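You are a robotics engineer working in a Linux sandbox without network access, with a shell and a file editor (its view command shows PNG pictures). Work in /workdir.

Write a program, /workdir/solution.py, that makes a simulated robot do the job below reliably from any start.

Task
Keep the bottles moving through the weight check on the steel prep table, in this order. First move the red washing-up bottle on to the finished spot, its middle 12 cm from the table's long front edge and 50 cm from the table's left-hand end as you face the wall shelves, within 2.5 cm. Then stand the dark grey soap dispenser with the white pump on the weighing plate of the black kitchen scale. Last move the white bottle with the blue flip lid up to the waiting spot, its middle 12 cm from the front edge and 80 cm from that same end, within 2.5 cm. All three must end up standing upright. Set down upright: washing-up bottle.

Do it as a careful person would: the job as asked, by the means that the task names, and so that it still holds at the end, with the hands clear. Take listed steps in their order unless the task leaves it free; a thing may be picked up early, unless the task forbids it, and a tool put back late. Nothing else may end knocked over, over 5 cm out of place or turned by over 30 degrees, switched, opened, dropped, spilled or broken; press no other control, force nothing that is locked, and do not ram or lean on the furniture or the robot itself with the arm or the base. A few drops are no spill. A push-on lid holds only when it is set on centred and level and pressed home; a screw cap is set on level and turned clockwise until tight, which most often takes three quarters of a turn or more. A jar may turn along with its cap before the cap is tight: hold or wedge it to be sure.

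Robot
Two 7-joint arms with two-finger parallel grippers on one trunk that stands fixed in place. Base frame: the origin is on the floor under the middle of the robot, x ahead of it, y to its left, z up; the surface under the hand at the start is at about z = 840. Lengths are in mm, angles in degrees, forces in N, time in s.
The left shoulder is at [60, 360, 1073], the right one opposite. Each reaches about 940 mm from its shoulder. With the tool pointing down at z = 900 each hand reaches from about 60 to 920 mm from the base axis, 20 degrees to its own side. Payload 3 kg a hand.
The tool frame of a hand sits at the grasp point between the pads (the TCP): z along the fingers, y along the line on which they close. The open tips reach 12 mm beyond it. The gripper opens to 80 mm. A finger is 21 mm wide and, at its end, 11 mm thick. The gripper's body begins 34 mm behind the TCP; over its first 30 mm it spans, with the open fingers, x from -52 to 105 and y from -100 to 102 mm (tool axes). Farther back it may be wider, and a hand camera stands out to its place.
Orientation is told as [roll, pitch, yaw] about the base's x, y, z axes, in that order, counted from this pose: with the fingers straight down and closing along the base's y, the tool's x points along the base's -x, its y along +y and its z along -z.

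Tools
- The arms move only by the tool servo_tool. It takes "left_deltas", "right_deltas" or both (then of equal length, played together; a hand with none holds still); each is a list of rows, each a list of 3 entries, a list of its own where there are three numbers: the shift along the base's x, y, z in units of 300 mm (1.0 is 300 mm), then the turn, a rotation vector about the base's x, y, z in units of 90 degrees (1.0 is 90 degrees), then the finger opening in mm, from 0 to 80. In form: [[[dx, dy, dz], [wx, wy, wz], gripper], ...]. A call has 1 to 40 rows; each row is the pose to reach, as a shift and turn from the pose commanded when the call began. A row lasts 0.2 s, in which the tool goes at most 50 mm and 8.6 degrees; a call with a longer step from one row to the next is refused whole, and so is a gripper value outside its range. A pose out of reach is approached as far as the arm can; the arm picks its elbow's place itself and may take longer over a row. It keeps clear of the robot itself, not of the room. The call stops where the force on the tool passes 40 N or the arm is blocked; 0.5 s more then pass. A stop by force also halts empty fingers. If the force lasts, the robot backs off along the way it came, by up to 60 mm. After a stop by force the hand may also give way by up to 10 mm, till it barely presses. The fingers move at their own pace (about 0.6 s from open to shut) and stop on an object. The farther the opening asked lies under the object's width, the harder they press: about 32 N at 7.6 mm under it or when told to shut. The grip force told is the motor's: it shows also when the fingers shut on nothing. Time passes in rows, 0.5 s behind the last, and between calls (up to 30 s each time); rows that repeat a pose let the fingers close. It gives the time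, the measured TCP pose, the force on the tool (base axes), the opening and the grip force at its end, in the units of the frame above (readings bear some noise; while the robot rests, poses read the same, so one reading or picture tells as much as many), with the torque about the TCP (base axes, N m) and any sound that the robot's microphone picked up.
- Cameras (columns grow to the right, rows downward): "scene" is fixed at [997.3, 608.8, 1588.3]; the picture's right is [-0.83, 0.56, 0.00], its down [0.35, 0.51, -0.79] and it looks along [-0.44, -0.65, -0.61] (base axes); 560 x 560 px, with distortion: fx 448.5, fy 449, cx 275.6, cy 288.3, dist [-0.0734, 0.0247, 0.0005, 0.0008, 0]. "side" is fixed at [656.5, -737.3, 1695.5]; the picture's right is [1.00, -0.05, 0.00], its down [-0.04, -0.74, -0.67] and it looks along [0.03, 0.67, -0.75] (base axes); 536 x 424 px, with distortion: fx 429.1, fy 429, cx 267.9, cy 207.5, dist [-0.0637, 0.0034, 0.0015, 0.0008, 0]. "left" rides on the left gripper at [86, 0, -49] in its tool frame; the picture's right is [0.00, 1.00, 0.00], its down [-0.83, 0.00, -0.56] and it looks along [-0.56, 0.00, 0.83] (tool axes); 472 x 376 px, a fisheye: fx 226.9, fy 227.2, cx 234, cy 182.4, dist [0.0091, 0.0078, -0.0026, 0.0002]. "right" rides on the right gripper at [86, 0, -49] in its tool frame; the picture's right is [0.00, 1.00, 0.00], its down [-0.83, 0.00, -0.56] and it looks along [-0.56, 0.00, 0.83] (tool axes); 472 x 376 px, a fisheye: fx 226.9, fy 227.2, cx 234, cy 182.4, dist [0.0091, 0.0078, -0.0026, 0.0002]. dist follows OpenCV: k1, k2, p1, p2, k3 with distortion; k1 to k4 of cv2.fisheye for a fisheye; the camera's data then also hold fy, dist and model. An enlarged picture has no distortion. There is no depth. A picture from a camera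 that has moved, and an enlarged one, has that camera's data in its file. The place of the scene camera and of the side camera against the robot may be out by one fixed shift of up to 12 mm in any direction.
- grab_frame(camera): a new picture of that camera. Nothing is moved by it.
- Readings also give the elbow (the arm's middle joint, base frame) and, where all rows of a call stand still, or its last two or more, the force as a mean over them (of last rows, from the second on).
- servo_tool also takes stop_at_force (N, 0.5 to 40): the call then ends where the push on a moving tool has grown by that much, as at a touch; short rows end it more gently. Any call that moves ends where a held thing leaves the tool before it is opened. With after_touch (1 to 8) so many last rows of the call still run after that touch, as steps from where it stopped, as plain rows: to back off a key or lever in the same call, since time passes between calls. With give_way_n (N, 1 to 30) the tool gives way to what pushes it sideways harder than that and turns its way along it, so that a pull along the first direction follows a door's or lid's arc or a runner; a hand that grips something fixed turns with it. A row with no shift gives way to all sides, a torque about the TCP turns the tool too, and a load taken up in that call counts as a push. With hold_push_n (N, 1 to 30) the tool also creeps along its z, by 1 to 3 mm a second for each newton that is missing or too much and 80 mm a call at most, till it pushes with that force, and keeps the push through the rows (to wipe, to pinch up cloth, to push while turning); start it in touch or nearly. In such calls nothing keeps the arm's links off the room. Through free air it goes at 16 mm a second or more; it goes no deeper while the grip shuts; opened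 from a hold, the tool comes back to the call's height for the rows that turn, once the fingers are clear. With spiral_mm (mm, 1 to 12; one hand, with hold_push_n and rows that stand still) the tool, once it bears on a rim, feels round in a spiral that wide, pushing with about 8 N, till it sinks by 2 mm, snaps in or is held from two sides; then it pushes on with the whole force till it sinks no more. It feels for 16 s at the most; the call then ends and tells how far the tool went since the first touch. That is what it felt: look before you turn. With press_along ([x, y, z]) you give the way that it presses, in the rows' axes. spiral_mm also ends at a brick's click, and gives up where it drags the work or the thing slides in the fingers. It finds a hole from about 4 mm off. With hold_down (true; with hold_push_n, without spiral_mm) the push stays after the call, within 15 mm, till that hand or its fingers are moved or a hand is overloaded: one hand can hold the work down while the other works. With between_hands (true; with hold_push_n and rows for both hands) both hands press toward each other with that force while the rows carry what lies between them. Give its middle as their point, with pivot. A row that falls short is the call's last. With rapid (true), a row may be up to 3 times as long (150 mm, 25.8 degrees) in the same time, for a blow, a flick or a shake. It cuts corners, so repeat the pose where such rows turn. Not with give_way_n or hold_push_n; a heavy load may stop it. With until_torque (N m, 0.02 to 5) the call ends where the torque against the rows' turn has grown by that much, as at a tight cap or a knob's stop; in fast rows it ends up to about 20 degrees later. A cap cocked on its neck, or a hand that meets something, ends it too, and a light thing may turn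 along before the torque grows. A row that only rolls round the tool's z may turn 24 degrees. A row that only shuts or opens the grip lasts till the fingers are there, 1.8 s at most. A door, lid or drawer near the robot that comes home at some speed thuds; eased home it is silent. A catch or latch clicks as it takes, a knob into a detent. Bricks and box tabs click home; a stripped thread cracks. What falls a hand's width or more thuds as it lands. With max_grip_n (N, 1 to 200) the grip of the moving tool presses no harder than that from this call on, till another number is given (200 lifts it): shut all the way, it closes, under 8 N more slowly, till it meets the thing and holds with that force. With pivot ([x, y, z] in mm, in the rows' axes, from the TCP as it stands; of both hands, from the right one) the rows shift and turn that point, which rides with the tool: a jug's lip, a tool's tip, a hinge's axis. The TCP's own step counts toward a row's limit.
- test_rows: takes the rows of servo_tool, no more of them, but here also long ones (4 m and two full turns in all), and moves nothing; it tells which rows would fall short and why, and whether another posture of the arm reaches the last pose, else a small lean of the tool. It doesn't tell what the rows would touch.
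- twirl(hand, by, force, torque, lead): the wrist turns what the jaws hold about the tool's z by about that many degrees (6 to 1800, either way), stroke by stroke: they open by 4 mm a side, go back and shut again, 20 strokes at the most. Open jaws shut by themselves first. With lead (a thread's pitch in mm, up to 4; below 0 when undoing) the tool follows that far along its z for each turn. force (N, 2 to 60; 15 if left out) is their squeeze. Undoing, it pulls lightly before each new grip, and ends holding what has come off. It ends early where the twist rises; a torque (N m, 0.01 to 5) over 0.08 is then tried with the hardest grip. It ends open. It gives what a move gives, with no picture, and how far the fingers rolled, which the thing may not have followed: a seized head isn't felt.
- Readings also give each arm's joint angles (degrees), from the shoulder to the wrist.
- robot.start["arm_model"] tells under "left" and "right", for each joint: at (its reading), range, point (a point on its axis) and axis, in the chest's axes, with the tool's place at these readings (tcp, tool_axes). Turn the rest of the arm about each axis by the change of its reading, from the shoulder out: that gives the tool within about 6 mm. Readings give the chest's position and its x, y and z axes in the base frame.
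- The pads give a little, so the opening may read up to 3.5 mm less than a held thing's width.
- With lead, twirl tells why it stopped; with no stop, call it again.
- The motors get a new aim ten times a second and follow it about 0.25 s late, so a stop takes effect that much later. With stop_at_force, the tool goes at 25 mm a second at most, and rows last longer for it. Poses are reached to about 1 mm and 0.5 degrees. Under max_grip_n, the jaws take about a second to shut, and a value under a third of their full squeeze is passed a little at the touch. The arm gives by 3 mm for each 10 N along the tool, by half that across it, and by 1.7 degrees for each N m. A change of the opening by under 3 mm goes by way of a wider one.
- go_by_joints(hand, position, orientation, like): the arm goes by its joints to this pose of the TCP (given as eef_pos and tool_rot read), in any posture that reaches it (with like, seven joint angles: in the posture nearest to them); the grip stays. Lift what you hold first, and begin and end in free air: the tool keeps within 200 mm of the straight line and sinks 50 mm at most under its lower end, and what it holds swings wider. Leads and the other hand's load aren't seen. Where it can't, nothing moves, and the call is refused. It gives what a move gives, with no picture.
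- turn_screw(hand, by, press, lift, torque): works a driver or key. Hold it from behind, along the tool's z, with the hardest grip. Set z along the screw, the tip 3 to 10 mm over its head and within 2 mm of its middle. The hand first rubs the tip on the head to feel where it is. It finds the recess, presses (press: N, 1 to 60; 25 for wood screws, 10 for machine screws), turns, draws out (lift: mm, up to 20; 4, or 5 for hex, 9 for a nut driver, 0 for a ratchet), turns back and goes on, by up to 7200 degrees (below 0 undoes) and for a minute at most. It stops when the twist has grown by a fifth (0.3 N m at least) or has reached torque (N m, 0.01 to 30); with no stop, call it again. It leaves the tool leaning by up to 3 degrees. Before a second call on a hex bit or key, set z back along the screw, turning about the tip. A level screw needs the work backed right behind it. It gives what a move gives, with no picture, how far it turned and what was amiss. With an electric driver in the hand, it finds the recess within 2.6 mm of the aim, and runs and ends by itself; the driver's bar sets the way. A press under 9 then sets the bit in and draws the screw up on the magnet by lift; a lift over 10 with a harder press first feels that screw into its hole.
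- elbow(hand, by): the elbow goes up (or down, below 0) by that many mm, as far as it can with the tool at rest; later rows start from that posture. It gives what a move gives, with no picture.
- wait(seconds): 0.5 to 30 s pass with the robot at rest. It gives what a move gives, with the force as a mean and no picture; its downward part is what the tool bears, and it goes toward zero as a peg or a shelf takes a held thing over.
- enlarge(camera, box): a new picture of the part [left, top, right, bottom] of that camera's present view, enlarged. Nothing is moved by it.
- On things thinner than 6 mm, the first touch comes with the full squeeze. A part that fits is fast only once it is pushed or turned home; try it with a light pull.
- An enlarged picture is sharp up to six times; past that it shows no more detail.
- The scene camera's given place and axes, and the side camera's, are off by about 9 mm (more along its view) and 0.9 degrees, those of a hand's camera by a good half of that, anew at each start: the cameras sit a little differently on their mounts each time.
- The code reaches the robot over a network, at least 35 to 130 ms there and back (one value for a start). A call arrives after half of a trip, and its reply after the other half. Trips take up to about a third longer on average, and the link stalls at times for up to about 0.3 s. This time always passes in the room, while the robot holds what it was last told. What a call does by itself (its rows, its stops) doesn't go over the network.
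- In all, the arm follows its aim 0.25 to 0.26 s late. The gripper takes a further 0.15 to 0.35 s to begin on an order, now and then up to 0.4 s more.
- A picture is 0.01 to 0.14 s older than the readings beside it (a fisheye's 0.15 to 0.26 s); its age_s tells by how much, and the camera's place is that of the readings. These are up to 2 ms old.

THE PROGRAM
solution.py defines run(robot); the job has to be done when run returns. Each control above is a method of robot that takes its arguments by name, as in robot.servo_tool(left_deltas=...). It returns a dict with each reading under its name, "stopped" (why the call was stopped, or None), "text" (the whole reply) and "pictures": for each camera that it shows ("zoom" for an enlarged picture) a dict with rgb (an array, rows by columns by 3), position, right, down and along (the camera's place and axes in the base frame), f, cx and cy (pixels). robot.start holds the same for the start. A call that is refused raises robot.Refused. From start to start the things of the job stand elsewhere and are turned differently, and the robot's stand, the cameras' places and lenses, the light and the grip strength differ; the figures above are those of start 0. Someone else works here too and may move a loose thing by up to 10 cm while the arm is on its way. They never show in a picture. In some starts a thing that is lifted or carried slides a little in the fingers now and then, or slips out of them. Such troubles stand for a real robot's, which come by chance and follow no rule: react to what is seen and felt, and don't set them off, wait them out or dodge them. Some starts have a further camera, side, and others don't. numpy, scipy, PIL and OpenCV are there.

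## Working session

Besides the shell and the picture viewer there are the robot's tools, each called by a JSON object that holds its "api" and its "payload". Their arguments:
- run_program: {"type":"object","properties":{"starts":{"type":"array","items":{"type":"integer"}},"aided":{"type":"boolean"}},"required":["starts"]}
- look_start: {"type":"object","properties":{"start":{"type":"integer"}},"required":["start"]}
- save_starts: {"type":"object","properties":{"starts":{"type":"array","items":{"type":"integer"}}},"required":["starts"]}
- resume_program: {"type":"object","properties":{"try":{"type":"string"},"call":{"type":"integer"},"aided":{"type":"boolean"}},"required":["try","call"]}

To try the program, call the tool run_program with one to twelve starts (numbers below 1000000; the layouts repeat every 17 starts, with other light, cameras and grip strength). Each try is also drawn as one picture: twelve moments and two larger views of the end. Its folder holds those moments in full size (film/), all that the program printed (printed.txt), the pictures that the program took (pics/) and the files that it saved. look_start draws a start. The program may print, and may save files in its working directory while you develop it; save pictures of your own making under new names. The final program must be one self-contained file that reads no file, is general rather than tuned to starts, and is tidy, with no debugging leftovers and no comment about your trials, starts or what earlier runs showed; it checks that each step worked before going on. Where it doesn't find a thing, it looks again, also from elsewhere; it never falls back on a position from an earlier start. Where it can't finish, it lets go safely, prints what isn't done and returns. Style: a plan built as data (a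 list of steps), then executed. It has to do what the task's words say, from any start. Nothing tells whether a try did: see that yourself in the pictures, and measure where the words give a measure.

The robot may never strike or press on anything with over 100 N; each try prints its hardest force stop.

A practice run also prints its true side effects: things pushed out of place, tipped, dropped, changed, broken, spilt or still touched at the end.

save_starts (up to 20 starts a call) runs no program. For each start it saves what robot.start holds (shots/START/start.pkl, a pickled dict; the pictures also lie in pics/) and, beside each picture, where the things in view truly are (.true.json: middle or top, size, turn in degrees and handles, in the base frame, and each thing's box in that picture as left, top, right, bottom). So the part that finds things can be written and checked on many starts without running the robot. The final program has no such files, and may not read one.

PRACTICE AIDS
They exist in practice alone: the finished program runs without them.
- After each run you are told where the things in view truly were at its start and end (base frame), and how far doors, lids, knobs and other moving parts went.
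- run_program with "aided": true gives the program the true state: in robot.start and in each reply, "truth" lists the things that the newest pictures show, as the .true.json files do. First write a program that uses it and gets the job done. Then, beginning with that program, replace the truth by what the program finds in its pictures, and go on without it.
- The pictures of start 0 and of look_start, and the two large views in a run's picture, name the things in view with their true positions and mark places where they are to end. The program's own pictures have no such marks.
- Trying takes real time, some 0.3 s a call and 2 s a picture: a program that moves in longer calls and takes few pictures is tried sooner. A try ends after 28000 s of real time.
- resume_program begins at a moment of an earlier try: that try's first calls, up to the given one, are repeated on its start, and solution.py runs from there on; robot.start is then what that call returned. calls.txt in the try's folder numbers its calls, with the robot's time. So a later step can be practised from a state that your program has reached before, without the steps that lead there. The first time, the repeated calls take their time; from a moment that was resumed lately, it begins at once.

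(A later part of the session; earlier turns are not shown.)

```bash
cd /workdir; cat src/22_view.py src/24_find.py
```

```text
# ---------------------------------------------------------------- seeing

COARSE, FINE = 7.0, 3.0      # widths of the contrast filters, in pixels
FAINTEST = np.float32([0.05, 0.025, 0.02])    # contrast that counts, for each part of a tone


def contrast(image, width):
    return cv2.GaussianBlur(image, (0, 0), width / 3) - cv2.GaussianBlur(image, (0, 0), width)


class View:
    """A hand camera's picture, prepared for comparing with shapes."""

    def __init__(self, picture, tool_position, tool_axes, mount_error):
        self.picture, self.mount_error = picture, mount_error
        self.tool_position, self.tool_axes = tool_position, tool_axes
        self.axes = np.array([picture["right"], picture["down"], picture["along"]], float)
        r, g, b = cv2.split(np.float32(picture["rgb"]))
        total = r + g + b + 40
        self.tones = cv2.merge([np.log(total), np.maximum(r - np.maximum(g, b), 0) / total,
                                np.maximum(b - np.maximum(r, g), 0) / total])
        self.signs = {w: np.tanh(contrast(self.tones, w) / FAINTEST) for w in (COARSE, FINE)}
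        self.lit = cv2.erode(np.uint8(cv2.blur(total, (3, 3)) > 55), np.ones((11, 11))) > 0

    @cached_property
    def clear(self):
        """Where the picture shows the room rather than the hand."""
        return self.lit & ~self.covered(self.on_tool(HAND_SHAPE))

    @property
    def position(self):
        return np.array(self.picture["position"]) + self.mount_error @ self.axes

    def on_tool(self, shape):
        return [(self.tool_position + points @ self.tool_axes.T, tone) for points, tone in shape]

    def project(self, points):
        """Pixel positions of points in the base frame."""
        p = self.picture
        local = (points - self.position) @ self.axes.T
        aside = np.hypot(local[..., 0], local[..., 1]) + 1e-6
        angle = np.arctan2(aside, local[..., 2])
        radius = angle * np.polyval([*p["dist"][3::-1], 1], np.minimum(angle, 1.6) ** 2)
        return (p["cx"], p["cy"]) + (radius / aside)[..., None] * local[..., :2] * (p["f"], p["fy"])

    def sample(self, image, points):
        """An image's values at points, and whether these are in clear view."""
        where = np.moveaxis(self.project(points)[..., ::-1], -1, 0)
        return (ndimage.map_coordinates(image, where, order=1),
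                ndimage.map_coordinates(self.clear, where, order=0))

    def draw(self, shape, margin):
        """The shape's tones in a window of the picture, and that window."""
        outlines = self.project(np.array([points for points, _ in shape]))
        size = self.lit.shape[::-1]
        low = np.clip(outlines.min(axis=(0, 1)) - margin, 0, size).astype(int)
        high = np.clip(outlines.max(axis=(0, 1)) + margin, 0, size).astype(int)
        if (high - low).min() < 2:
            return None, None
        canvas = np.zeros((*(3 * (high - low))[::-1], 3), np.int8)
        for outline, (_, tone) in zip(outlines, shape):
            hull = cv2.convexHull(np.int32(((outline - low) * 3 + 1) * 16))
            cv2.fillConvexPoly(canvas, hull, np.multiply(tone, 2).tolist(), shift=4)
        image = cv2.resize(np.float32(canvas), tuple(high - low), interpolation=cv2.INTER_AREA)
        return image / 2, np.s_[low[1]:high[1], low[0]:high[0]]

    def covered(self, shape):
        mask = np.zeros(self.lit.shape, np.uint8)
        for points, _ in shape:
            cv2.fillConvexPoly(mask, cv2.convexHull(np.int32(self.project(points))), 1)
        return cv2.dilate(mask, np.ones((5, 5))) > 0

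    def compare(self, shape, width, mask):
        """How much of the shape's outline the picture bears out, and how much it could."""
        image, window = self.draw(shape, 2 * width)
        if image is None:
            return np.zeros(2)
        expected = contrast(image, width) * mask[window][..., None] / width
        return np.array([np.vdot(expected, self.signs[width][window]), np.abs(expected).sum()])


def placed(thing, place):
    return [(points + (place.x, place.y, place.z), tone)
            for points, tone in turned(SHAPES[thing], place.yaw)]


def climb(score, start, steps, halvings):
    """Takes ever shorter steps to where the score is highest."""
    best, top = np.array(start, float), score(start)
    steps = np.diag(steps) if np.ndim(steps) == 1 else steps
    for moves in (steps / 2 ** k for k in range(halvings + 1)):
        for _ in range(12):
            before = top
            for move in moves:
                for trial in (best + move, best - move):
                    if (value := score(trial)) > top:
                        best, top = trial, value
                        break
            if top == before:
                break
    return best, top


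HAND_SHAPE = ([piece for side in (-1, 1) for piece in
               stack(LIGHT, ring(14, 12, 9, 1, (0, 47 * side)), ring(-10, 13, 12, 1, (0, 50 * side)),
                     ring(-36, 16, 17, 1, (0, 57 * side)))]
              + [piece for y in range(-130, 131, 20) for piece in
                 stack(LIGHT, *[ring(z, 26, 11, 1, (0, y)) for z in (-33, -70)])])


# ---------------------------------------------------------------- finding

GOOD_FIT = 0.36          # share of a shape's outline that a true find bears out
FRONT_RIM, END_RIM = (-2.0, 26.0), (0.0, 30.0)      # lines along the table's edges
MAP_STEP = 1.5


def find_table(views):
    """The table's front left corner, from the two lines of its rim."""
    xs, ys = np.arange(350, 1000, MAP_STEP), np.arange(-700, 1100, MAP_STEP)
    points = np.stack(np.broadcast_arrays(xs[:, None], ys, TABLE_Z), -1)
    edges, seen = np.zeros((2, len(xs), len(ys))), 0.3
    for view in views:
        light, clear = view.sample(view.tones[..., 0], points)
        clear &= np.abs(ys - view.position[1]) < 620
        for axis in (0, 1):
            slope = ndimage.gaussian_filter(light, np.roll((1, 8), axis), np.roll((1, 0), axis))
            edges[axis] += clear * np.tanh(np.abs(slope) / 0.03)
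        seen = seen + clear
    edges /= seen

    def along_lines(edge_map, origin, inward, spans, offsets):
        xy = origin.to_base(offsets[:, None, None] * inward + spans[:, None] * inward[::-1])
        index = np.moveaxis((xy - (xs[0], ys[0])) / MAP_STEP, -1, 0)
        return ndimage.map_coordinates(edge_map, index, order=1)

    def rim(edge_map, origin, inward, spans, offsets, lines):
        outer, inner = (along_lines(edge_map, origin, inward, spans, offsets + line).mean(axis=1)
                        for line in lines)
        return ndimage.gaussian_filter1d(np.sqrt(outer * inner), 2)

    ahead, rightwards = np.array([1.0, 0.0]), np.array([0.0, -1.0])
    depths, yaws = np.arange(380.0, 720), np.arange(-10, 10.1, 0.25)
    fronts = np.array([rim(edges[0], Place(0, 0, yaw), ahead, np.arange(-500, 550, 10.0),
                           depths, FRONT_RIM) for yaw in yaws])
    turn, depth = np.unravel_index(fronts.argmax(), fronts.shape)
    front = Place(*Place(0, 0, yaws[turn]).to_base((depths[depth], 0)), yaws[turn])

    ends = np.arange(-1000.0, -500)
    sides = rim(edges[1], front, rightwards, -np.arange(40, 260, 5.0), ends, END_RIM)
    line = along_lines(edges[0], front, rightwards, -np.arange(23, 30.0), ends).mean(axis=1)
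    line_begins = ndimage.gaussian_filter1d(line, 30, order=1) * 75
    end = (sides + line_begins / 2).argmax()
    DBG['table']=(fronts.max(), sides[end], line_begins[end], np.where(np.abs(np.arange(len(ends))-end)>15,sides+line_begins/2,0).max(), np.where(np.abs(np.arange(len(depths))-depth)>12,fronts,0).max())
    if min(fronts.max(), sides[end]) < 0.2:
        return None
    return Place(*front.to_base(ends[end] * rightwards), front.yaw)
DBG={}

def foot_height(thing, xy, world):
    on_scale = thing is not SCALE and SCALE in world and world[SCALE].outside(xy, SCALE_HALF) < 0
    return TABLE_Z + SCALE_HEIGHT * on_scale


def likely_places(thing, views, world):
    """Where the middles of the shape's pieces best show their tones, best first."""
    depths, yaws = ((150, 560), range(0, 360, 15)) if thing is SCALE else ((0, 500), [0])
    grid = np.stack(np.meshgrid(np.arange(*depths, 10), np.arange(-1500, -50, 10)), -1)
    xy = world[TABLE].to_base(grid)
    foot = np.dstack([xy, np.broadcast_to(foot_height(thing, xy, world), xy.shape[:2])])
    tones = {tone for _, tone in SHAPES[thing]}
    scores = np.ones((len(yaws), *xy.shape[:2]))
    for tone in tones:
        shows = [np.clip((view.tones - np.median(view.tones[view.clear], axis=0))
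                         @ np.float32(tone) / 0.4, 0, 1) for view in views]
        for score, yaw in zip(scores, yaws):
            middles = np.array([p.mean(axis=0) for p, t in turned(SHAPES[thing], yaw) if t == tone])
            shown, seen = 0, 0.7
            for view, image in zip(views, shows):
                value, clear = view.sample(image, foot[..., None, :] + middles)
                clear &= np.linalg.norm(xy - view.position[:2], axis=-1, keepdims=True) < 600
                shown, seen = shown + (value * clear).mean(axis=-1), seen + clear.mean(axis=-1)
            score *= shown / seen
    best = scores.max(axis=0)
    peaks = np.argwhere(best == ndimage.maximum_filter(best, 7))
    peaks = sorted(map(tuple, peaks), key=lambda at: -best[at])[:6]
    return [Place(*xy[at], yaws[scores[:, at[0], at[1]].argmax()], foot[at][2]) for at in peaks]


class Fit:
    """Compares one thing's shape with some views, near a guessed place."""

    def __init__(self, thing, guess, views, world):
        self.thing, self.guess, self.sights = thing, guess, []
        for view in views:
            away = np.linalg.norm(guess.xy - view.position[:2])
            in_front = [piece for other in BOTTLES if other in world and other is not thing
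                        and (thing is SCALE or away > np.linalg.norm(world[other].xy - view.position[:2]))
                        for piece in placed(other, world[other])]
            if away < 560:
                self.sights.append((view, view.clear & ~view.covered(in_front)))

    def compare(self, state, width):
        shape = placed(self.thing, Place(*state, self.guess.z))
        return sum((view.compare(shape, width, mask) for view, mask in self.sights), np.zeros(2))

    def score(self, state, width=FINE):
        agreed, possible = self.compare(state, width)
        return agreed / (possible + 25)

    def best(self, yaws):
        """The best place near the guess, starting from some turns, and its score."""
        def rough(state):
            return self.score(state, COARSE)

        period = 360 if self.thing in (SOAP, SCALE) else 180
        state = max(([*self.guess.xy, yaw] for yaw in yaws), key=rough)
        state, _ = climb(rough, state, (8, 8, 12), 1)
        state, _ = climb(rough, max((state + (0, 0, yaw - yaws[0]) for yaw in yaws), key=rough), (4, 4, 6), 0)
        fits = [climb(self.score, state + (0, 0, flip), (2, 2, 3), 1) for flip in range(0, period, 180)]
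        (x, y, yaw), score = max(fits, key=lambda fit: fit[1])
        DBG['flip']=abs(fits[0][1]-fits[-1][1])
        return Place(x, y, wrap(yaw, period), self.guess.z), score


def find(thing, views, world):
    """Looks for a thing where it was last, then wherever it may be."""
    if thing in world:
        place, score = Fit(thing, world[thing], views, world).best([world[thing].yaw])
        DBG['q']=score
        if score > 1.3 * GOOD_FIT:
            return place
    found, top = None, GOOD_FIT
    for guess in likely_places(thing, views, world):
        yaws = [guess.yaw] if thing is SCALE else range(0, 180, 20)
        place, score = Fit(thing, guess, views, world).best(yaws)
        if score > top:
            found, top = place, score; DBG['q']=score
        if top > 1.3 * GOOD_FIT:
            break
    return found


def calibrate(views):
    """Finds how far a camera sits off its stated place, from the finger pads in its views."""
    def score(error, width):
        views[0].mount_error[:] = error
        agreed, possible = sum(view.compare(view.on_tool(SHAPES[PADS]), width, view.lit)
                               for view in views)
        return agreed / possible

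    steps = np.array([[1, 0, 0], [0, 1, 0], [0, 0.6, 1.4]])      # across and towards the pads
    tries = np.mgrid[-8:9:4, -8:9:4, -5:6:5].reshape(3, -1).T @ steps
    rough = max(tries, key=lambda error: score(error, COARSE))
    rough, _ = climb(lambda error: score(error, COARSE), rough, 2 * steps, 0)
    views[0].mount_error[:], _ = climb(lambda error: score(error, FINE), rough, steps, 2)
```

```bash
cd /workdir; cat src/30_arm.py src/40_plan.py
```

```text
# ---------------------------------------------------------------- the arms
# A hand's pose is (x, y, z, azimuth, tilt): the fingers lean from straight
# down by the tilt towards the azimuth, and close along a level line.

PALM = 34.0              # from the grasp point back to the gripper's body
APPROACH = 70.0          # length of the straight way in and out of a grasp
CARRY_HEIGHT = 10.0
OPEN = 80.0
TOUCH = 2.5              # a change of force that means a touch or a slip
LEAST_LOAD = 2.0


def tool_axes(azimuth, tilt):
    """The tool's x, y and z axes as the columns of a matrix."""
    a, t = np.broadcast_arrays(np.radians(azimuth), np.radians(tilt))
    z = np.stack([np.sin(t) * np.cos(a), np.sin(t) * np.sin(a), -np.cos(t)], -1)
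    y = np.stack([-np.sin(a), np.cos(a), 0 * a], -1)
    return np.stack([np.cross(y, z), y, z], -1)


def backed_off(pose):
    out = np.array(pose, float)
    out[..., :3] -= APPROACH * tool_axes(out[..., 3], out[..., 4])[..., 2]
    return out


def raised(pose):
    """The pose lifted until the fingers and the camera pass over every bottle."""
    out = np.array(pose, float)
    lowest = TABLE_Z + RED.height + 45 + 60 * np.abs(np.sin(np.radians(out[..., 4])))
    out[..., 2] = np.maximum(out[..., 2], lowest)
    return out


def grasp_height(bottle, tilt):
    """Height of the grasp above the foot that keeps the palm off the top."""
    t = np.radians(tilt)
    depth = (PALM - 4 - bottle.top_radius * np.sin(t)) / np.cos(t)
    return max(bottle.grip_height, bottle.height - depth)


def in_steps(poses, shift, turn, split=3):
    """The poses after the first, with others between them to keep steps short."""
    out = []
    for a, b in zip(poses, poses[1:]):
        lengths, angles = np.split(b - a, [split])
        n = max(np.linalg.norm(lengths) / shift, np.linalg.norm(angles) / turn, 1)
        out.extend(np.linspace(a, b, int(np.ceil(n)) + 1)[1:])
    return out


class Arm:
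    """One arm, with its last readings and the pose it was last told to take."""

    def __init__(self, robot, hand):
        self.robot, self.hand = robot, hand
        self.reply = robot.start
        self.opening = OPEN
        self.aim = self.pose()

    def read(self, name):
        return np.array(self.reply[f"{self.hand}_{name}"], float)

    def axes(self):
        turn = Rotation.from_euler("xyz", self.read("tool_rot"), degrees=True)
        return turn.as_matrix() @ tool_axes(0, 0)

    def pose(self):
        axes = self.axes()
        azimuth = np.degrees(np.arctan2(-axes[0, 1], axes[1, 1]))
        tilt = np.degrees(np.arctan2(-axes[2, 0], -axes[2, 2]))
        return np.array([*self.read("eef_pos"), azimuth, tilt])

    def load(self):
        return -self.read("force")[2]

    def rows(self, poses, start_axes):
        rows = []
        for p in poses:
            turn = Rotation.from_matrix(tool_axes(*p[3:]) @ start_axes.T)
            rows.append([((p[:3] - self.aim[:3]) / 300).tolist(),
                         (turn.as_rotvec(degrees=True) / 90).tolist(), self.opening])
        return {f"{self.hand}_deltas": rows}

    def move(self, *poses, shift=40, turn=7, settle=0, feel=None):
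        """Goes through the poses; says whether it got to the last one.

        With feel, it stops where the force on the tool changes by that much.
        """
        steps = in_steps([self.aim, *poses], shift, turn)
        steps += steps[-1:] * settle
        while steps:
            turned = np.array([np.abs(p[3:] - self.aim[3:]).sum() for p in steps[:40]])
            count = int(np.argmax(turned > 150)) or len(turned)
            part, steps = steps[:count], steps[count:]
            options = {"stop_at_force": feel} if feel else {}
            self.reply = self.robot.servo_tool(
                **self.rows(part, tool_axes(*self.aim[3:])), **options)
            miss = self.pose() - part[-1]
            short = np.linalg.norm(miss[:3]) > 6 or np.abs(miss[3:]).max() > 3
            if self.reply["stopped"] or short:
                self.aim = self.pose()
                return False
            self.aim = part[-1] + 0.4 * miss
        return True

    def set_fingers(self, opening):
        self.opening = opening
        self.move(self.aim, settle=2)
        return float(self.read("width"))

    def rest(self, seconds=0.6):
        self.reply = self.robot.wait(seconds=seconds)

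    def set_down(self, depth):
        """Lowers a hanging load till it touches; says whether it did."""
        self.rest()
        if self.load() < LEAST_LOAD:
            return False
        return not self.move(self.aim - [0, 0, depth, 0, 0], shift=3, feel=TOUCH)

    def travel(self, pose):
        """Goes to a pose by way of the free air above the bottles."""
        pose = np.array(pose, float)
        return self.move(raised(self.aim), raised(pose), pose)


# ---------------------------------------------------------------- routes

UPPER_ARM, FOREARM = 326.6, 392.8
WRIST_BACK, WRIST_ASIDE = 207.0, 88.0
HAND_BOXES = np.array([      # lower and upper corners in the tool frame
    [[-12, -54, -34], [12, 54, 12]],        # open fingers
    [[-32, -104, -126], [32, 104, -34]],    # gripper body
    [[-54, -24, -95], [-30, 24, -34]],      # box on its far side
    [[30, -30, -95], [118, 30, -30]],       # camera
    [[-92, -35, -165], [0, 35, -115]],      # knob on the flange
    [[-50, -50, -290], [50, 50, -100]],     # last two joints
], float)
CELL, TURN_STEP = 15.0, 15.0
TURN_COST = 1.2              # costs are in mm of free travel
REGRASP_COST = 500.0
TIGHT_COST = 2000.0          # a leg that costs more passes close to other things
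SPOT_SLACK = 17.0
PLATE_SLACK = 28.0           # how far from the plate's middle the dispenser may go


def segment_distance(point, a, b):
    along = np.clip(((point - a) * (b - a)).sum(-1) / ((b - a) ** 2).sum(-1), 0, 1)
    return np.linalg.norm(a + along[:, None] * (b - a) - point, axis=-1)


def arm_clearance(hand, poses, others):
    """Gap between the arm and the bottles at each pose; -inf where out of reach."""
    shoulder = np.array([60.0, 360.0 * SIDE[hand], 1073.0])
    axes = tool_axes(poses[:, 3], poses[:, 4])
    along = axes[..., 2]
    flange = poses[:, :3] - WRIST_BACK * along
    outward = unit((flange - shoulder) * [1, 1, 0])
    aside = unit(outward - (outward * along).sum(-1, keepdims=True) * along)
    wrist = flange - WRIST_ASIDE * aside
    span = np.linalg.norm(wrist - shoulder, axis=-1)
    azimuth, tilt = poses[:, 3], poses[:, 4]
    twist = SIDE[hand] * (azimuth - np.degrees(np.arctan2(outward[:, 1], outward[:, 0])))
    ok = ((span < 710) & (span > 280 + 2.5 * tilt) & (np.abs(azimuth) < 166)
          & (twist < 105 - 1.2 * tilt) & (twist > -165 + 2.6 * tilt))

    axes, along, aside, wrist = axes[ok], along[ok], aside[ok], wrist[ok]
    span = span[ok, None]
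    line = (wrist - shoulder) / span
    reach = (UPPER_ARM ** 2 - FOREARM ** 2 + span ** 2) / (2 * span)
    bend = np.sqrt(UPPER_ARM ** 2 - reach ** 2)
    elbow = shoulder + reach * line + 0.7 * bend * unit(UP - line[:, 2:] * line)
    inward = SIDE[hand] * np.cross(along, aside)
    inner, outer = wrist + 90 * inward, wrist - 25 * inward
    gap = np.full(len(wrist), 200.0)
    for bottle, place in others.items():
        for height, radius in bottle.spheres:
            centre = np.array([place.x, place.y, place.z + height])
            local = np.einsum("nij,ni->nj", axes, centre - poses[ok, :3])[:, None]
            excess = np.maximum(np.maximum(HAND_BOXES[:, 0] - local, local - HAND_BOXES[:, 1]), 0)
            nearest = np.minimum.reduce([
                np.linalg.norm(excess, axis=-1).min(axis=1),
                segment_distance(centre, inner, outer) - 55,
                segment_distance(centre, wrist, elbow) - 60,
                segment_distance(centre, inner, elbow) - 50])
            gap = np.minimum(gap, nearest - radius)
    out = np.full(len(poses), -np.inf)
    out[ok] = gap
    return out


def crowding(gap, comfortable):
    return (np.maximum(comfortable - gap, 0) / 10) ** 2


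class Carry:
    """The cost of carrying one bottle with one hand at one tilt.

    A state is (x, y, azimuth): the bottle's place and the hand's turn.
    """

    def __init__(self, world, bottle, hand, tilt):
        self.world, self.bottle, self.hand, self.tilt = world, bottle, hand, tilt
        self.start = world[bottle]
        self.others = {b: world[b] for b in BOTTLES if b is not bottle}
        self.least_gap = min(8.0, self.load_gap(self.start.xy[None])[0] - 2)

    def scale_gap(self, xy):
        return self.world[SCALE].outside(xy, SCALE_HALF, 15)

    def surface(self, xy):
        """Height of what lies under the bottle or is about to."""
        near = self.scale_gap(xy) < self.bottle.radius + 12
        return TABLE_Z + SCALE_HEIGHT * (near & (self.bottle is SOAP))

    def poses(self, states, surface):
        states = np.atleast_2d(states)
        z = np.broadcast_to(surface + grasp_height(self.bottle, self.tilt), len(states))
        return np.column_stack([states[:, :2], z, states[:, 2], np.full(len(states), self.tilt)])

    def load_gap(self, xy):
        gaps = [p.outside(xy, b.half, b.rounding) for b, p in self.others.items()]
        if self.bottle is not SOAP:
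            gaps.append(self.scale_gap(xy))
        return np.min(gaps, axis=0) - self.bottle.radius

    def ground_cost(self, xy):
        """Keeps the bottle off its neighbours, the edge and the equipment."""
        gap = self.load_gap(xy)
        depth = self.world[TABLE].to_local(xy)[:, 0]
        behind = crowding(FRONT_STRIP - self.bottle.radius - depth, 10) * 2
        if self.bottle is SOAP:
            scale = self.world[SCALE]
            in_line = np.abs(scale.to_local(xy)[:, 1]) < SCALE_HALF[1] - self.bottle.radius
            behind = np.where(in_line & (self.scale_gap(xy) < 80), 0, behind)
            button = np.linalg.norm(xy - scale.to_base(TARE_BUTTON), axis=-1)
            behind = behind + crowding(button - self.bottle.radius, 25)
        cost = crowding(gap, 35) + crowding(depth, 70) + behind
        return np.where((gap < self.least_gap) | (depth < 0) | (behind > 80), np.inf, cost)

    def cost(self, states):
        """Cost of a mm of travel at each state."""
        cost = 1 + self.ground_cost(states[:, :2])
        free = np.isfinite(cost)
        poses = self.poses(states[free], self.surface(states[free, :2]) + CARRY_HEIGHT)
        gap = arm_clearance(self.hand, poses, self.others)
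        cost[free] += np.where(gap < 8, np.inf, crowding(gap, 30))
        return cost

    def access_cost(self, states, surface):
        """Cost of bringing the open hand in or out at each state."""
        grasp = self.poses(states, surface)
        hover = backed_off(grasp)
        way = [grasp, (grasp + hover) / 2, hover, (hover + raised(hover)) / 2, raised(hover)]
        gap = np.min([arm_clearance(self.hand, p, self.others) for p in way], axis=0)
        return np.where(gap < 10, np.inf, 30 * crowding(gap, 30) + 0.1 * np.abs(grasp[:, 3]))

    def grip_cost(self, azimuths):
        """Keeps the fingers off the pump's nozzle and the flip lid's tab."""
        if self.bottle is SOAP:
            off = wrap(azimuths - self.start.yaw - NOZZLE_TURN, 360 if self.tilt else 180)
            return np.where(np.abs(off) > (46 if self.tilt else 16), np.inf, np.abs(off))
        if self.bottle is WHITE:
            return np.where(np.abs(wrap(azimuths - self.start.yaw, 180)) < 44, 150.0, 0.0)
        return np.zeros(len(azimuths))

    def way_cost(self, a, b):
        length = np.linalg.norm((b - a) * [1, 1, TURN_COST])
        return length * self.cost(np.linspace(a, b, int(length / 4) + 2)).mean()

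    def straightened(self, path):
        costs = np.cumsum([0] + [self.way_cost(a, b) for a, b in zip(path, path[1:])])
        out, i = [path[0]], 0
        while i < len(path) - 1:
            i = next((j for j in range(len(path) - 1, i + 1, -1)
                      if self.way_cost(path[i], path[j]) <= 1.03 * (costs[j] - costs[i])), i + 1)
            out.append(path[i])
        return np.array(out)


@dataclass
class Leg:
    """One pick, carry and set-down."""
    cost: float
    carry: Carry
    path: np.ndarray
    surface: float           # height of what the bottle is set down on


class Search:
    """Cheapest routes for a carry, on a grid of states round the bottle's place."""

    def __init__(self, carry, towards):
        self.carry = carry
        start = carry.start
        low = np.minimum(start.xy, towards) - 200
        high = np.maximum(start.xy, towards) + 200
        self.origin = ((start.xy - low) // CELL).astype(int)
        ticks = [start.xy[i] + CELL * np.arange(-self.origin[i], (high[i] - start.xy[i]) / CELL)
                 for i in (0, 1)]
        phase = wrap(start.yaw + NOZZLE_TURN * (carry.bottle is SOAP), TURN_STEP)
        self.azimuths = phase + np.arange(-180, 180, TURN_STEP)
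        self.states = np.stack(np.meshgrid(*ticks, self.azimuths, indexing="ij"), -1)
        self.shape = self.states.shape[:3]
        self.costs = carry.cost(self.states.reshape(-1, 3))
        index = np.arange(self.costs.size).reshape(self.shape)
        links = []
        for step in ((1, 0, 0), (0, 1, 0), (1, 1, 0), (1, -1, 0), (0, 0, 1)):
            a = index[tuple(slice(max(-s, 0), n - max(s, 0)) for s, n in zip(step, self.shape))]
            b = index[tuple(slice(max(s, 0), n - max(-s, 0)) for s, n in zip(step, self.shape))]
            length = np.linalg.norm(np.multiply(step, [CELL, CELL, TURN_STEP * TURN_COST]))
            weight = length * (self.costs[a] + self.costs[b]) / 2
            links.append(np.stack([a, b, weight])[:, np.isfinite(weight)])
        self.links = np.hstack(links)

    def with_access(self, costs, surface):
        """Adds the cost of the hand's way in or out to a grid of costs."""
        costs = np.where(np.isfinite(self.costs.reshape(self.shape)), costs, np.inf)
        open_ = np.isfinite(costs)
        costs[open_] += self.carry.access_cost(self.states[open_], surface)
        return costs

    def cost_to(self, end_costs):
        """For each state, the cost of going on to an end, and the next state."""
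        n = self.costs.size
        ends = np.flatnonzero(np.isfinite(end_costs))
        a, b, weight = np.hstack([self.links, [np.full(len(ends), n), ends,
                                               end_costs.ravel()[ends] + 1e5]])
        graph = sparse.csr_matrix((weight, (a.astype(int), b.astype(int))), (n + 1, n + 1))
        total, following = dijkstra(graph, directed=False, indices=n, return_predecessors=True)
        return total[:n].reshape(self.shape) - 1e5, following

    def best_leg(self, end_costs, surface, allowed=True):
        total, following = self.cost_to(self.with_access(end_costs, surface))
        first = (total[tuple(self.origin)] + self.carry.grip_cost(self.azimuths)
                 + self.carry.access_cost(self.states[tuple(self.origin)], self.carry.start.z))
        first = np.where(allowed, first, np.inf)
        if not np.isfinite(first.min()):
            return None
        node, nodes = np.ravel_multi_index((*self.origin, first.argmin()), self.shape), []
        while node < self.costs.size:
            nodes.append(node)
            node = following[node]
        return Leg(first.min(), self.carry, self.states.reshape(-1, 3)[nodes], surface)


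def leg_to_spot(world, bottle, spot):
    """The cheapest leg that ends with the bottle on a spot of the table."""
    for tilt in (0, 20, 35):
        legs = []
        for hand in HANDS:
            search = Search(Carry(world, bottle, hand, tilt), spot)
            off = np.linalg.norm(search.states[..., :2] - spot, axis=-1)
            legs.append(search.best_leg(np.where(off < 0.75 * CELL, off, np.inf), TABLE_Z))
        leg = min(filter(None, legs), key=lambda leg: leg.cost, default=None)
        if leg:
            leg.path = np.vstack([leg.path, [*spot, leg.path[-1, 2]]])
            return leg
    return None


def leg_to_scale(world):
    """The dispenser's next leg: on to the plate, or first to a better stand.

    Only a leaning hand reaches the plate, and it must come from behind the
    nozzle; where it can't, an upright hand first turns and shifts the dispenser.
    """
    plate = world[SCALE].to_base(PLATE_MIDDLE)
    top = TABLE_Z + SCALE_HEIGHT
    legs, onward = [], np.inf
    for hand in HANDS:
        for tilt in (30, 42):
            search = Search(Carry(world, SOAP, hand, tilt), plate)
            off = np.linalg.norm(search.states[..., :2] - plate, axis=-1)
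            ends = np.where(off < PLATE_SLACK, 8 * off, np.inf)
            legs.append(search.best_leg(ends, top))
            total, _ = search.cost_to(search.with_access(ends, top))
            on_table = search.carry.scale_gap(search.states[..., :2]) > SOAP.radius + 25
            total = np.where(on_table, total + 30 * (search.costs.reshape(search.shape) - 1), np.inf)
            onward = np.minimum(onward, search.with_access(total, TABLE_Z))
    direct = min(filter(None, legs), key=lambda leg: leg.cost, default=None)
    if direct and direct.cost < onward.min() + REGRASP_COST:
        return direct
    for hand in HANDS:
        search = Search(Carry(world, SOAP, hand, 0), plate)
        for off in (-15, 0, 15, 165, 180, 195):
            ends = np.roll(onward, -round(off / TURN_STEP), axis=2) + REGRASP_COST
            nozzle = search.azimuths + off - world[SOAP].yaw - NOZZLE_TURN
            legs.append(search.best_leg(ends, TABLE_Z, np.abs(wrap(nozzle)) < 1))
    return min(filter(None, legs), key=lambda leg: leg.cost, default=None)


@dataclass(frozen=True)
class Step:
    """Stand a bottle on a spot (from the front edge, from the left end), or on the scale."""
    bottle: Bottle
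    goal: str
    spot: tuple = None

    def target(self, world):
        if self.spot is None:
            return world[SCALE].to_base(PLATE_MIDDLE)
        return world[TABLE].to_base((self.spot[0], -self.spot[1]))

    def miss(self, world):
        return np.linalg.norm(world[self.bottle].xy - self.target(world))

    @property
    def slack(self):
        """The greatest miss at which the step counts as done."""
        return PLATE_SLACK + 14 if self.spot is None else SPOT_SLACK

    def leg(self, world):
        if self.spot is None:
            return leg_to_scale(world)
        return leg_to_spot(world, self.bottle, self.target(world))


def parking_spots(world, step):
    """Free spots of the working strip for a step's bottle, nearest first."""
    carry = Carry(world, step.bottle, HANDS[0], 0)
    spots = np.array([world[TABLE].to_base((110, -along)) for along in range(250, 1450, 110)])
    spots = spots[(carry.load_gap(spots) > 50)
                  & (np.linalg.norm(spots - step.target(world), axis=-1) > 90)]
    return sorted(spots, key=lambda spot: np.linalg.norm(spot - carry.start.xy))


def next_leg(world, step, later):
    """The step's next leg, or one that first moves a later step's bottle out of its way."""
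    leg = step.leg(world)
    if leg and leg.cost < TIGHT_COST:
        return leg
    for other in sorted(later, key=lambda s: segment_distance(
            world[s.bottle].xy, world[step.bottle].xy[None], step.target(world)[None])[0]):
        for spot in parking_spots(world, other)[:6]:
            onward = step.leg({**world, other.bottle: Place(*spot, world[other.bottle].yaw)})
            if onward and onward.cost < TIGHT_COST:
                aside = leg_to_spot(world, other.bottle, spot)
                if aside and (not leg or aside.cost + onward.cost < leg.cost):
                    return aside
    return leg
```

```bash
cd /workdir; cat src/45_hold.py src/50_job.py; cat dev/stub_eyes.py dev/tail.py dev/build.sh
```

```text
# ---------------------------------------------------------------- holding

class Hold:
    """A bottle between the fingers, from the pick to the release."""

    def __init__(self, arm, leg, start):
        self.arm, self.leg, self.start = arm, leg, start
        self.bottle, self.route = leg.carry.bottle, leg.carry
        self.first_azimuth = arm.aim[3]
        self.surface = start.z       # what the bottle is kept above
        self.sag = 0.0               # how far it has slid down in the fingers

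    def pose(self, state, clearance=CARRY_HEIGHT):
        return self.route.poses(state, self.surface + self.sag + clearance)[0]

    def state(self):
        return self.arm.aim[[0, 1, 3]]

    def hangs(self):
        self.arm.rest()
        return self.arm.load() > 0.65 * self.bottle.weight

    def pick_up(self):
        least, most = self.bottle.grip_width
        if not least < self.arm.set_fingers(0.0) < most:
            return False
        self.arm.move(self.pose(self.state()), shift=5)
        return self.hangs()

    def carry(self):
        """Follows the leg's route till its end, or till the bottle slips or touches."""
        path = self.route.straightened([self.state(), *self.leg.path[1:]])
        states = in_steps(path, 8, 4, split=2)
        for _ in range(8):
            if not states:
                return
            surfaces = self.route.surface(np.array(states)[:, :2])
            if surfaces[0] > self.surface and not self.step_up(surfaces[0]):
                return
            count = int(np.argmax(surfaces > self.surface)) or len(states)
            if self.arm.move(*map(self.pose, states[:count]), shift=10, feel=TOUCH):
                states = states[count:]
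            elif self.over_edge() and self.lift_again():
                gone = np.linalg.norm(np.array(states) - self.state(), axis=1).argmin()
                states = states[gone + 1:]
            else:
                return

    def step_up(self, surface):
        """Feels how low the bottle hangs, then raises it over the scale's edge."""
        if self.route.scale_gap(self.arm.aim[:2]) > self.bottle.radius:
            if not self.arm.set_down(CARRY_HEIGHT + 5):
                return False
            self.sag = max(self.arm.aim[2] - self.pose(self.state(), 0)[2], 0)
            if self.sag > 5:
                return False
        self.surface = surface
        self.arm.move(self.pose(self.state()), shift=10)
        return self.hangs()

    def over_edge(self):
        """Whether the bottle has neither the table nor the plate under its whole foot."""
        xy, scale = self.arm.aim[:2], self.route.world[SCALE]
        return (self.route.scale_gap(xy) < self.bottle.radius
                and np.abs(scale.to_local(xy) - PLATE_MIDDLE).max() > 40)

    def lift_again(self):
        for _ in range(3):
            if self.arm.read("width") < 4:
                return False
            self.sag += 8
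            self.arm.move(self.pose(self.state()), shift=4)
            if self.hangs():
                return True
        return False

    def put_down(self):
        """Lets the bottle stand where it is; gives the place that it should now have."""
        self.arm.set_down(self.arm.aim[2] - self.route.poses(self.state(), TABLE_Z)[0, 2] + 5)
        self.arm.set_fingers(OPEN)
        x, y, azimuth = self.state()
        on_scale = self.route.scale_gap(np.array([x, y])) < 0
        return Place(x, y, self.start.yaw + azimuth - self.first_azimuth,
                     TABLE_Z + SCALE_HEIGHT * on_scale)


# ---------------------------------------------------------------- the job

PLAN = [
    Step(RED, "the finished spot", spot=(120, 500)),
    Step(SOAP, "the scale's weighing plate"),
    Step(WHITE, "the waiting spot", spot=(120, 800)),
]
VIEWPOINTS = [       # each further round looks from elsewhere
    {"left": [(640, 600, 1230, 0, -20), (620, 230, 1280, 0, -10)],
     "right": [(680, -100, 1280, 0, 0), (620, -430, 1280, 0, -10)]},
    {"left": [(680, 80, 1230, 0, -20), (700, 470, 1250, 0, -10)],
     "right": [(720, -260, 1200, 0, 0), (640, -580, 1230, 0, -20)]},
]
PARKED = {"left": (480, 600, 1260, 0, 0), "right": (480, -600, 1260, 0, 0)}
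REPLAN_SHIFT = 14.0      # things that have moved further call for a new route
MAX_LEGS = 14            # for one step


class Job:
    def __init__(self, robot):
        self.arms = {hand: Arm(robot, hand) for hand in HANDS}
        self.eyes = Eyes(robot)
        self.world = {}

    def survey(self):
        """Looks over the whole table, from more places till everything is found."""
        views = []
        for viewpoints in VIEWPOINTS:
            for hand, poses in viewpoints.items():
                self.clear_way_for(hand)
                for pose in poses:
                    self.arms[hand].travel(pose)
                    views.append(self.eyes.view(self.arms[hand]))
            found = self.eyes.find_all(views, self.world)
            self.world.update(found)
            missing = [thing for thing in (TABLE, SCALE, *BOTTLES) if thing not in found]
            if not missing:
                return
        raise Trouble("not found standing: " + ", ".join(getattr(t, "name", t) for t in missing))

    def clear_way_for(self, hand):
        for other, arm in self.arms.items():
            if other != hand and np.linalg.norm(arm.aim - PARKED[other]) > 10:
                arm.travel(PARKED[other])

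    def glance(self, arm, bottle):
        """Updates the world from a hand's camera; gives how far things have moved."""
        seen = self.eyes.follow(self.eyes.view(arm), self.world, bottle)
        if seen is None:
            return np.inf
        moved = max(np.linalg.norm(place.xy - self.world[t].xy) for t, place in seen.items())
        self.world.update(seen)
        return moved

    def carry_out(self, step, later):
        for _ in range(MAX_LEGS):
            if step.miss(self.world) < step.slack - 9:
                return
            leg = next_leg(self.world, step, later)
            if leg is None:
                self.survey()
                leg = next_leg(self.world, step, later)
            if leg is None:
                raise Trouble(f"no safe way to move the {step.bottle.name}")
            self.perform(leg)
        raise Trouble(f"the {step.bottle.name} did not get to its place")

    def perform(self, leg):
        """Does a leg as far as it goes well, and ends with the hand open and raised."""
        arm, bottle = self.arms[leg.carry.hand], leg.carry.bottle
        self.clear_way_for(arm.hand)
        moved = self.reach_for(arm, leg)
        if moved < REPLAN_SHIFT:
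            hold = Hold(arm, leg, self.world[bottle])
            if hold.pick_up():
                hold.carry()
            self.world[bottle] = hold.put_down()
            arm.move(backed_off(arm.aim), shift=20)
            moved = self.glance(arm, bottle)
        arm.move(raised(arm.aim), shift=30)
        if np.isinf(moved):
            self.survey()

    def reach_for(self, arm, leg):
        """Brings the open hand round the bottle's top, looking on the way."""
        bottle = leg.carry.bottle

        def grasp():
            place = self.world[bottle]
            return leg.carry.poses([*place.xy, leg.path[0, 2]], place.z)[0]

        if not arm.travel(raised(backed_off(grasp()))):
            raise Trouble(f"cannot reach the {bottle.name}")
        moved = self.glance(arm, bottle)
        if moved < REPLAN_SHIFT and arm.aim[2] > backed_off(grasp())[2] + 20:
            arrived = arm.move(backed_off(grasp()), shift=20, feel=2 * TOUCH)
            moved = self.glance(arm, bottle) if arrived else np.inf
        if moved < REPLAN_SHIFT:
            arrived = arm.move(backed_off(grasp()), grasp(), shift=15, feel=2 * TOUCH)
            moved = self.glance(arm, bottle) if arrived else np.inf
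            if moved < REPLAN_SHIFT:
                arm.move(grasp())
            else:
                arm.move(backed_off(arm.aim), shift=20)
        return moved

    def withdraw(self):
        """Sets down whatever is held and takes both hands away."""
        for hand, arm in self.arms.items():
            if arm.opening < OPEN:
                arm.set_down(SCALE_HEIGHT + 2 * CARRY_HEIGHT)
                arm.set_fingers(OPEN)
                arm.move(backed_off(arm.aim), shift=20)
            arm.travel(PARKED[hand])


def run(robot):
    job, todo, done = Job(robot), list(PLAN), set()
    try:
        job.survey()
        for _ in range(2 * len(PLAN)):
            job.carry_out(todo[0], todo[1:])
            done.add(todo[0])
            job.survey()
            todo = [s for s in PLAN if s not in done or s.miss(job.world) > s.slack]
            if not todo:
                break
    except (Trouble, robot.Refused) as trouble:
        print("Stopped:", trouble)
    try:
        job.withdraw()
    except robot.Refused as refusal:
        print("The hands could not be taken away:", refusal)
    for step in PLAN:
        if step in todo:
            print(f"Not done: the {step.bottle.name} is not on {step.goal}.")
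        else:
            print(f"Done: the {step.bottle.name} stands on {step.goal}, "
                  f"{step.miss(job.world):.0f} mm from its middle.")

class Eyes:
    def __init__(self, robot): self.robot=robot
    def view(self, arm): arm.rest(0.5); return self.robot.grab_frame(camera=arm.hand)
    def truth_world(self):
        T=self.robot.T
        w={}
        for n,b in NAMES.items():
            if n in T and T[n]['tilt']<8: w[b]=Place(*T[n]['centre'][:2],T[n]['yaw'],858. if T[n]['foot_top_z'][0]>850 else 840.)
        p=T['kitchen scale pan']; yaw=p['yaw']+90; w[SCALE]=Place(*(np.array(p['top'][:2])-turn2(yaw)@[18,0]),yaw)
        f=T['front of the prep table']['top']; w[TABLE]=Place(f[0]-130,f[1]+870)
        return w
    def find_all(self, views, world): return {} if len(views)<8 and not world else self.truth_world()
    def follow(self, view, world, bottle):
        w=self.truth_world()
        return w if bottle in w else None

# ======== development logging
import json, time as _time
NAMES={'washing-up liquid':RED,'grey soap dispenser':SOAP,'cream cleaner':WHITE}
def LOG(*a): print(*a,file=open('log.txt','a'))
class Spy:
    def __init__(s,r):
        s.r=r; s.start=r.start; s.Refused=r.Refused; s.T={}; s.n=0; s.shots=[]; s.last=r.start; s.tr(r.start)
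    def tr(s,o):
        for t in o.get('truth',[]):
            old=s.T.get(t['name']); s.T[t['name']]=t
            if old and t['name'] not in ('tomato','lemon'):
                a=np.array(old.get('centre',old.get('top'))); b=np.array(t.get('centre',t.get('top')))
                if t['name'] in ('soap pump','cream cleaner flip lid','kitchen scale tare button'):
                    if abs(old['now']-t['now'])>0.3: LOG('      PART',t['name'],old['now'],t['now'])
                elif np.linalg.norm(a-b)>1.5 or abs(old.get('tilt',0)-t.get('tilt',0))>1: LOG('      MOVED',t['name'],a,'->',b,'yaw',old.get('yaw'),t.get('yaw'),'tilt',t.get('tilt'))
    def __getattr__(s,name):
        def f(**k):
            o=getattr(s.r,name)(**k); s.n+=1
            if 'left_eef_pos' in o: s.last=o
            if name=='servo_tool':
                h='left' if 'left_deltas' in k else 'right'
                LOG(s.n,h,len(k[h+'_deltas']),'feel' if 'stop_at_force' in k else '','t',o['t'],o[h+'_eef_pos'],o[h+'_tool_rot'],'F',o[h+'_force'],'T',o[h+'_torque'],'w',o[h+'_width'],o[h+'_grip_force'],o['stopped'] or '', 'SOUND' if 'sound' in o else '',o.get('sound',''))
            elif name=='wait': LOG(s.n,'wait',o['left_force'],o['right_force'],o['left_width'],o['right_width'])
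            else: LOG(s.n,name,k)
            s.tr(o)
            if name=='grab_frame':
                h=k['camera']; p=o['pictures'][h]
                cv2.imwrite('v%03d.png'%s.n,np.ascontiguousarray(p['rgb'][:,:,::-1]))
                import sys; fr=sys._getframe(); st=[]
                while fr: st.append(fr.f_code.co_name); fr=fr.f_back
                d={a:(np.array(b).tolist()) for a,b in p.items() if a!='rgb'}
                d.update(hand=h,tcp=s.last[h+'_eef_pos'],rot=s.last[h+'_tool_rot'],width=s.last[h+'_width'],truth=dict(s.T),stack=st[1:5],t=s.last['t'],other=s.last[('left' if h=='right' else 'right')+'_eef_pos'])
                json.dump(d,open('v%03d.json'%s.n,'w'))
            return o
        return f
_next_leg=next_leg
def next_leg(world,step,later):
    t=_time.time(); l=_next_leg(world,step,later)
    LOG('WORLD',{getattr(k,'name',k)[:5]:(round(v.x),round(v.y),round(v.yaw),round(v.z)) for k,v in world.items()})
    LOG('LEG',None if l is None else (l.carry.bottle.name[:5],l.carry.hand,l.carry.tilt,round(l.cost),np.round(l.carry.straightened(l.path)).astype(int).tolist()),'%.1fs'%(_time.time()-t))
    return l
_run=run
def run(robot):
    t=_time.time(); spy=Spy(robot)
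    try: _run(spy)
    finally:
        L=open('log.txt').read(); print('calls',spy.n,'legs',L.count('LEG'),'t',spy.last['t'],'real %.0f'%(_time.time()-t))
#!/bin/bash
# build.sh stub|dev|final
cd /workdir
case $1 in
stub) cat src/10_head.py dev/stub_eyes.py src/30_arm.py src/40_plan.py src/45_hold.py src/50_job.py dev/tail.py > solution.py;;
dev) cat src/[0-9]*.py dev/tail.py > solution.py;;
final) cat src/[0-9]*.py > solution.py;;
esac
python3 -m py_compile solution.py && wc -l solution.py
```

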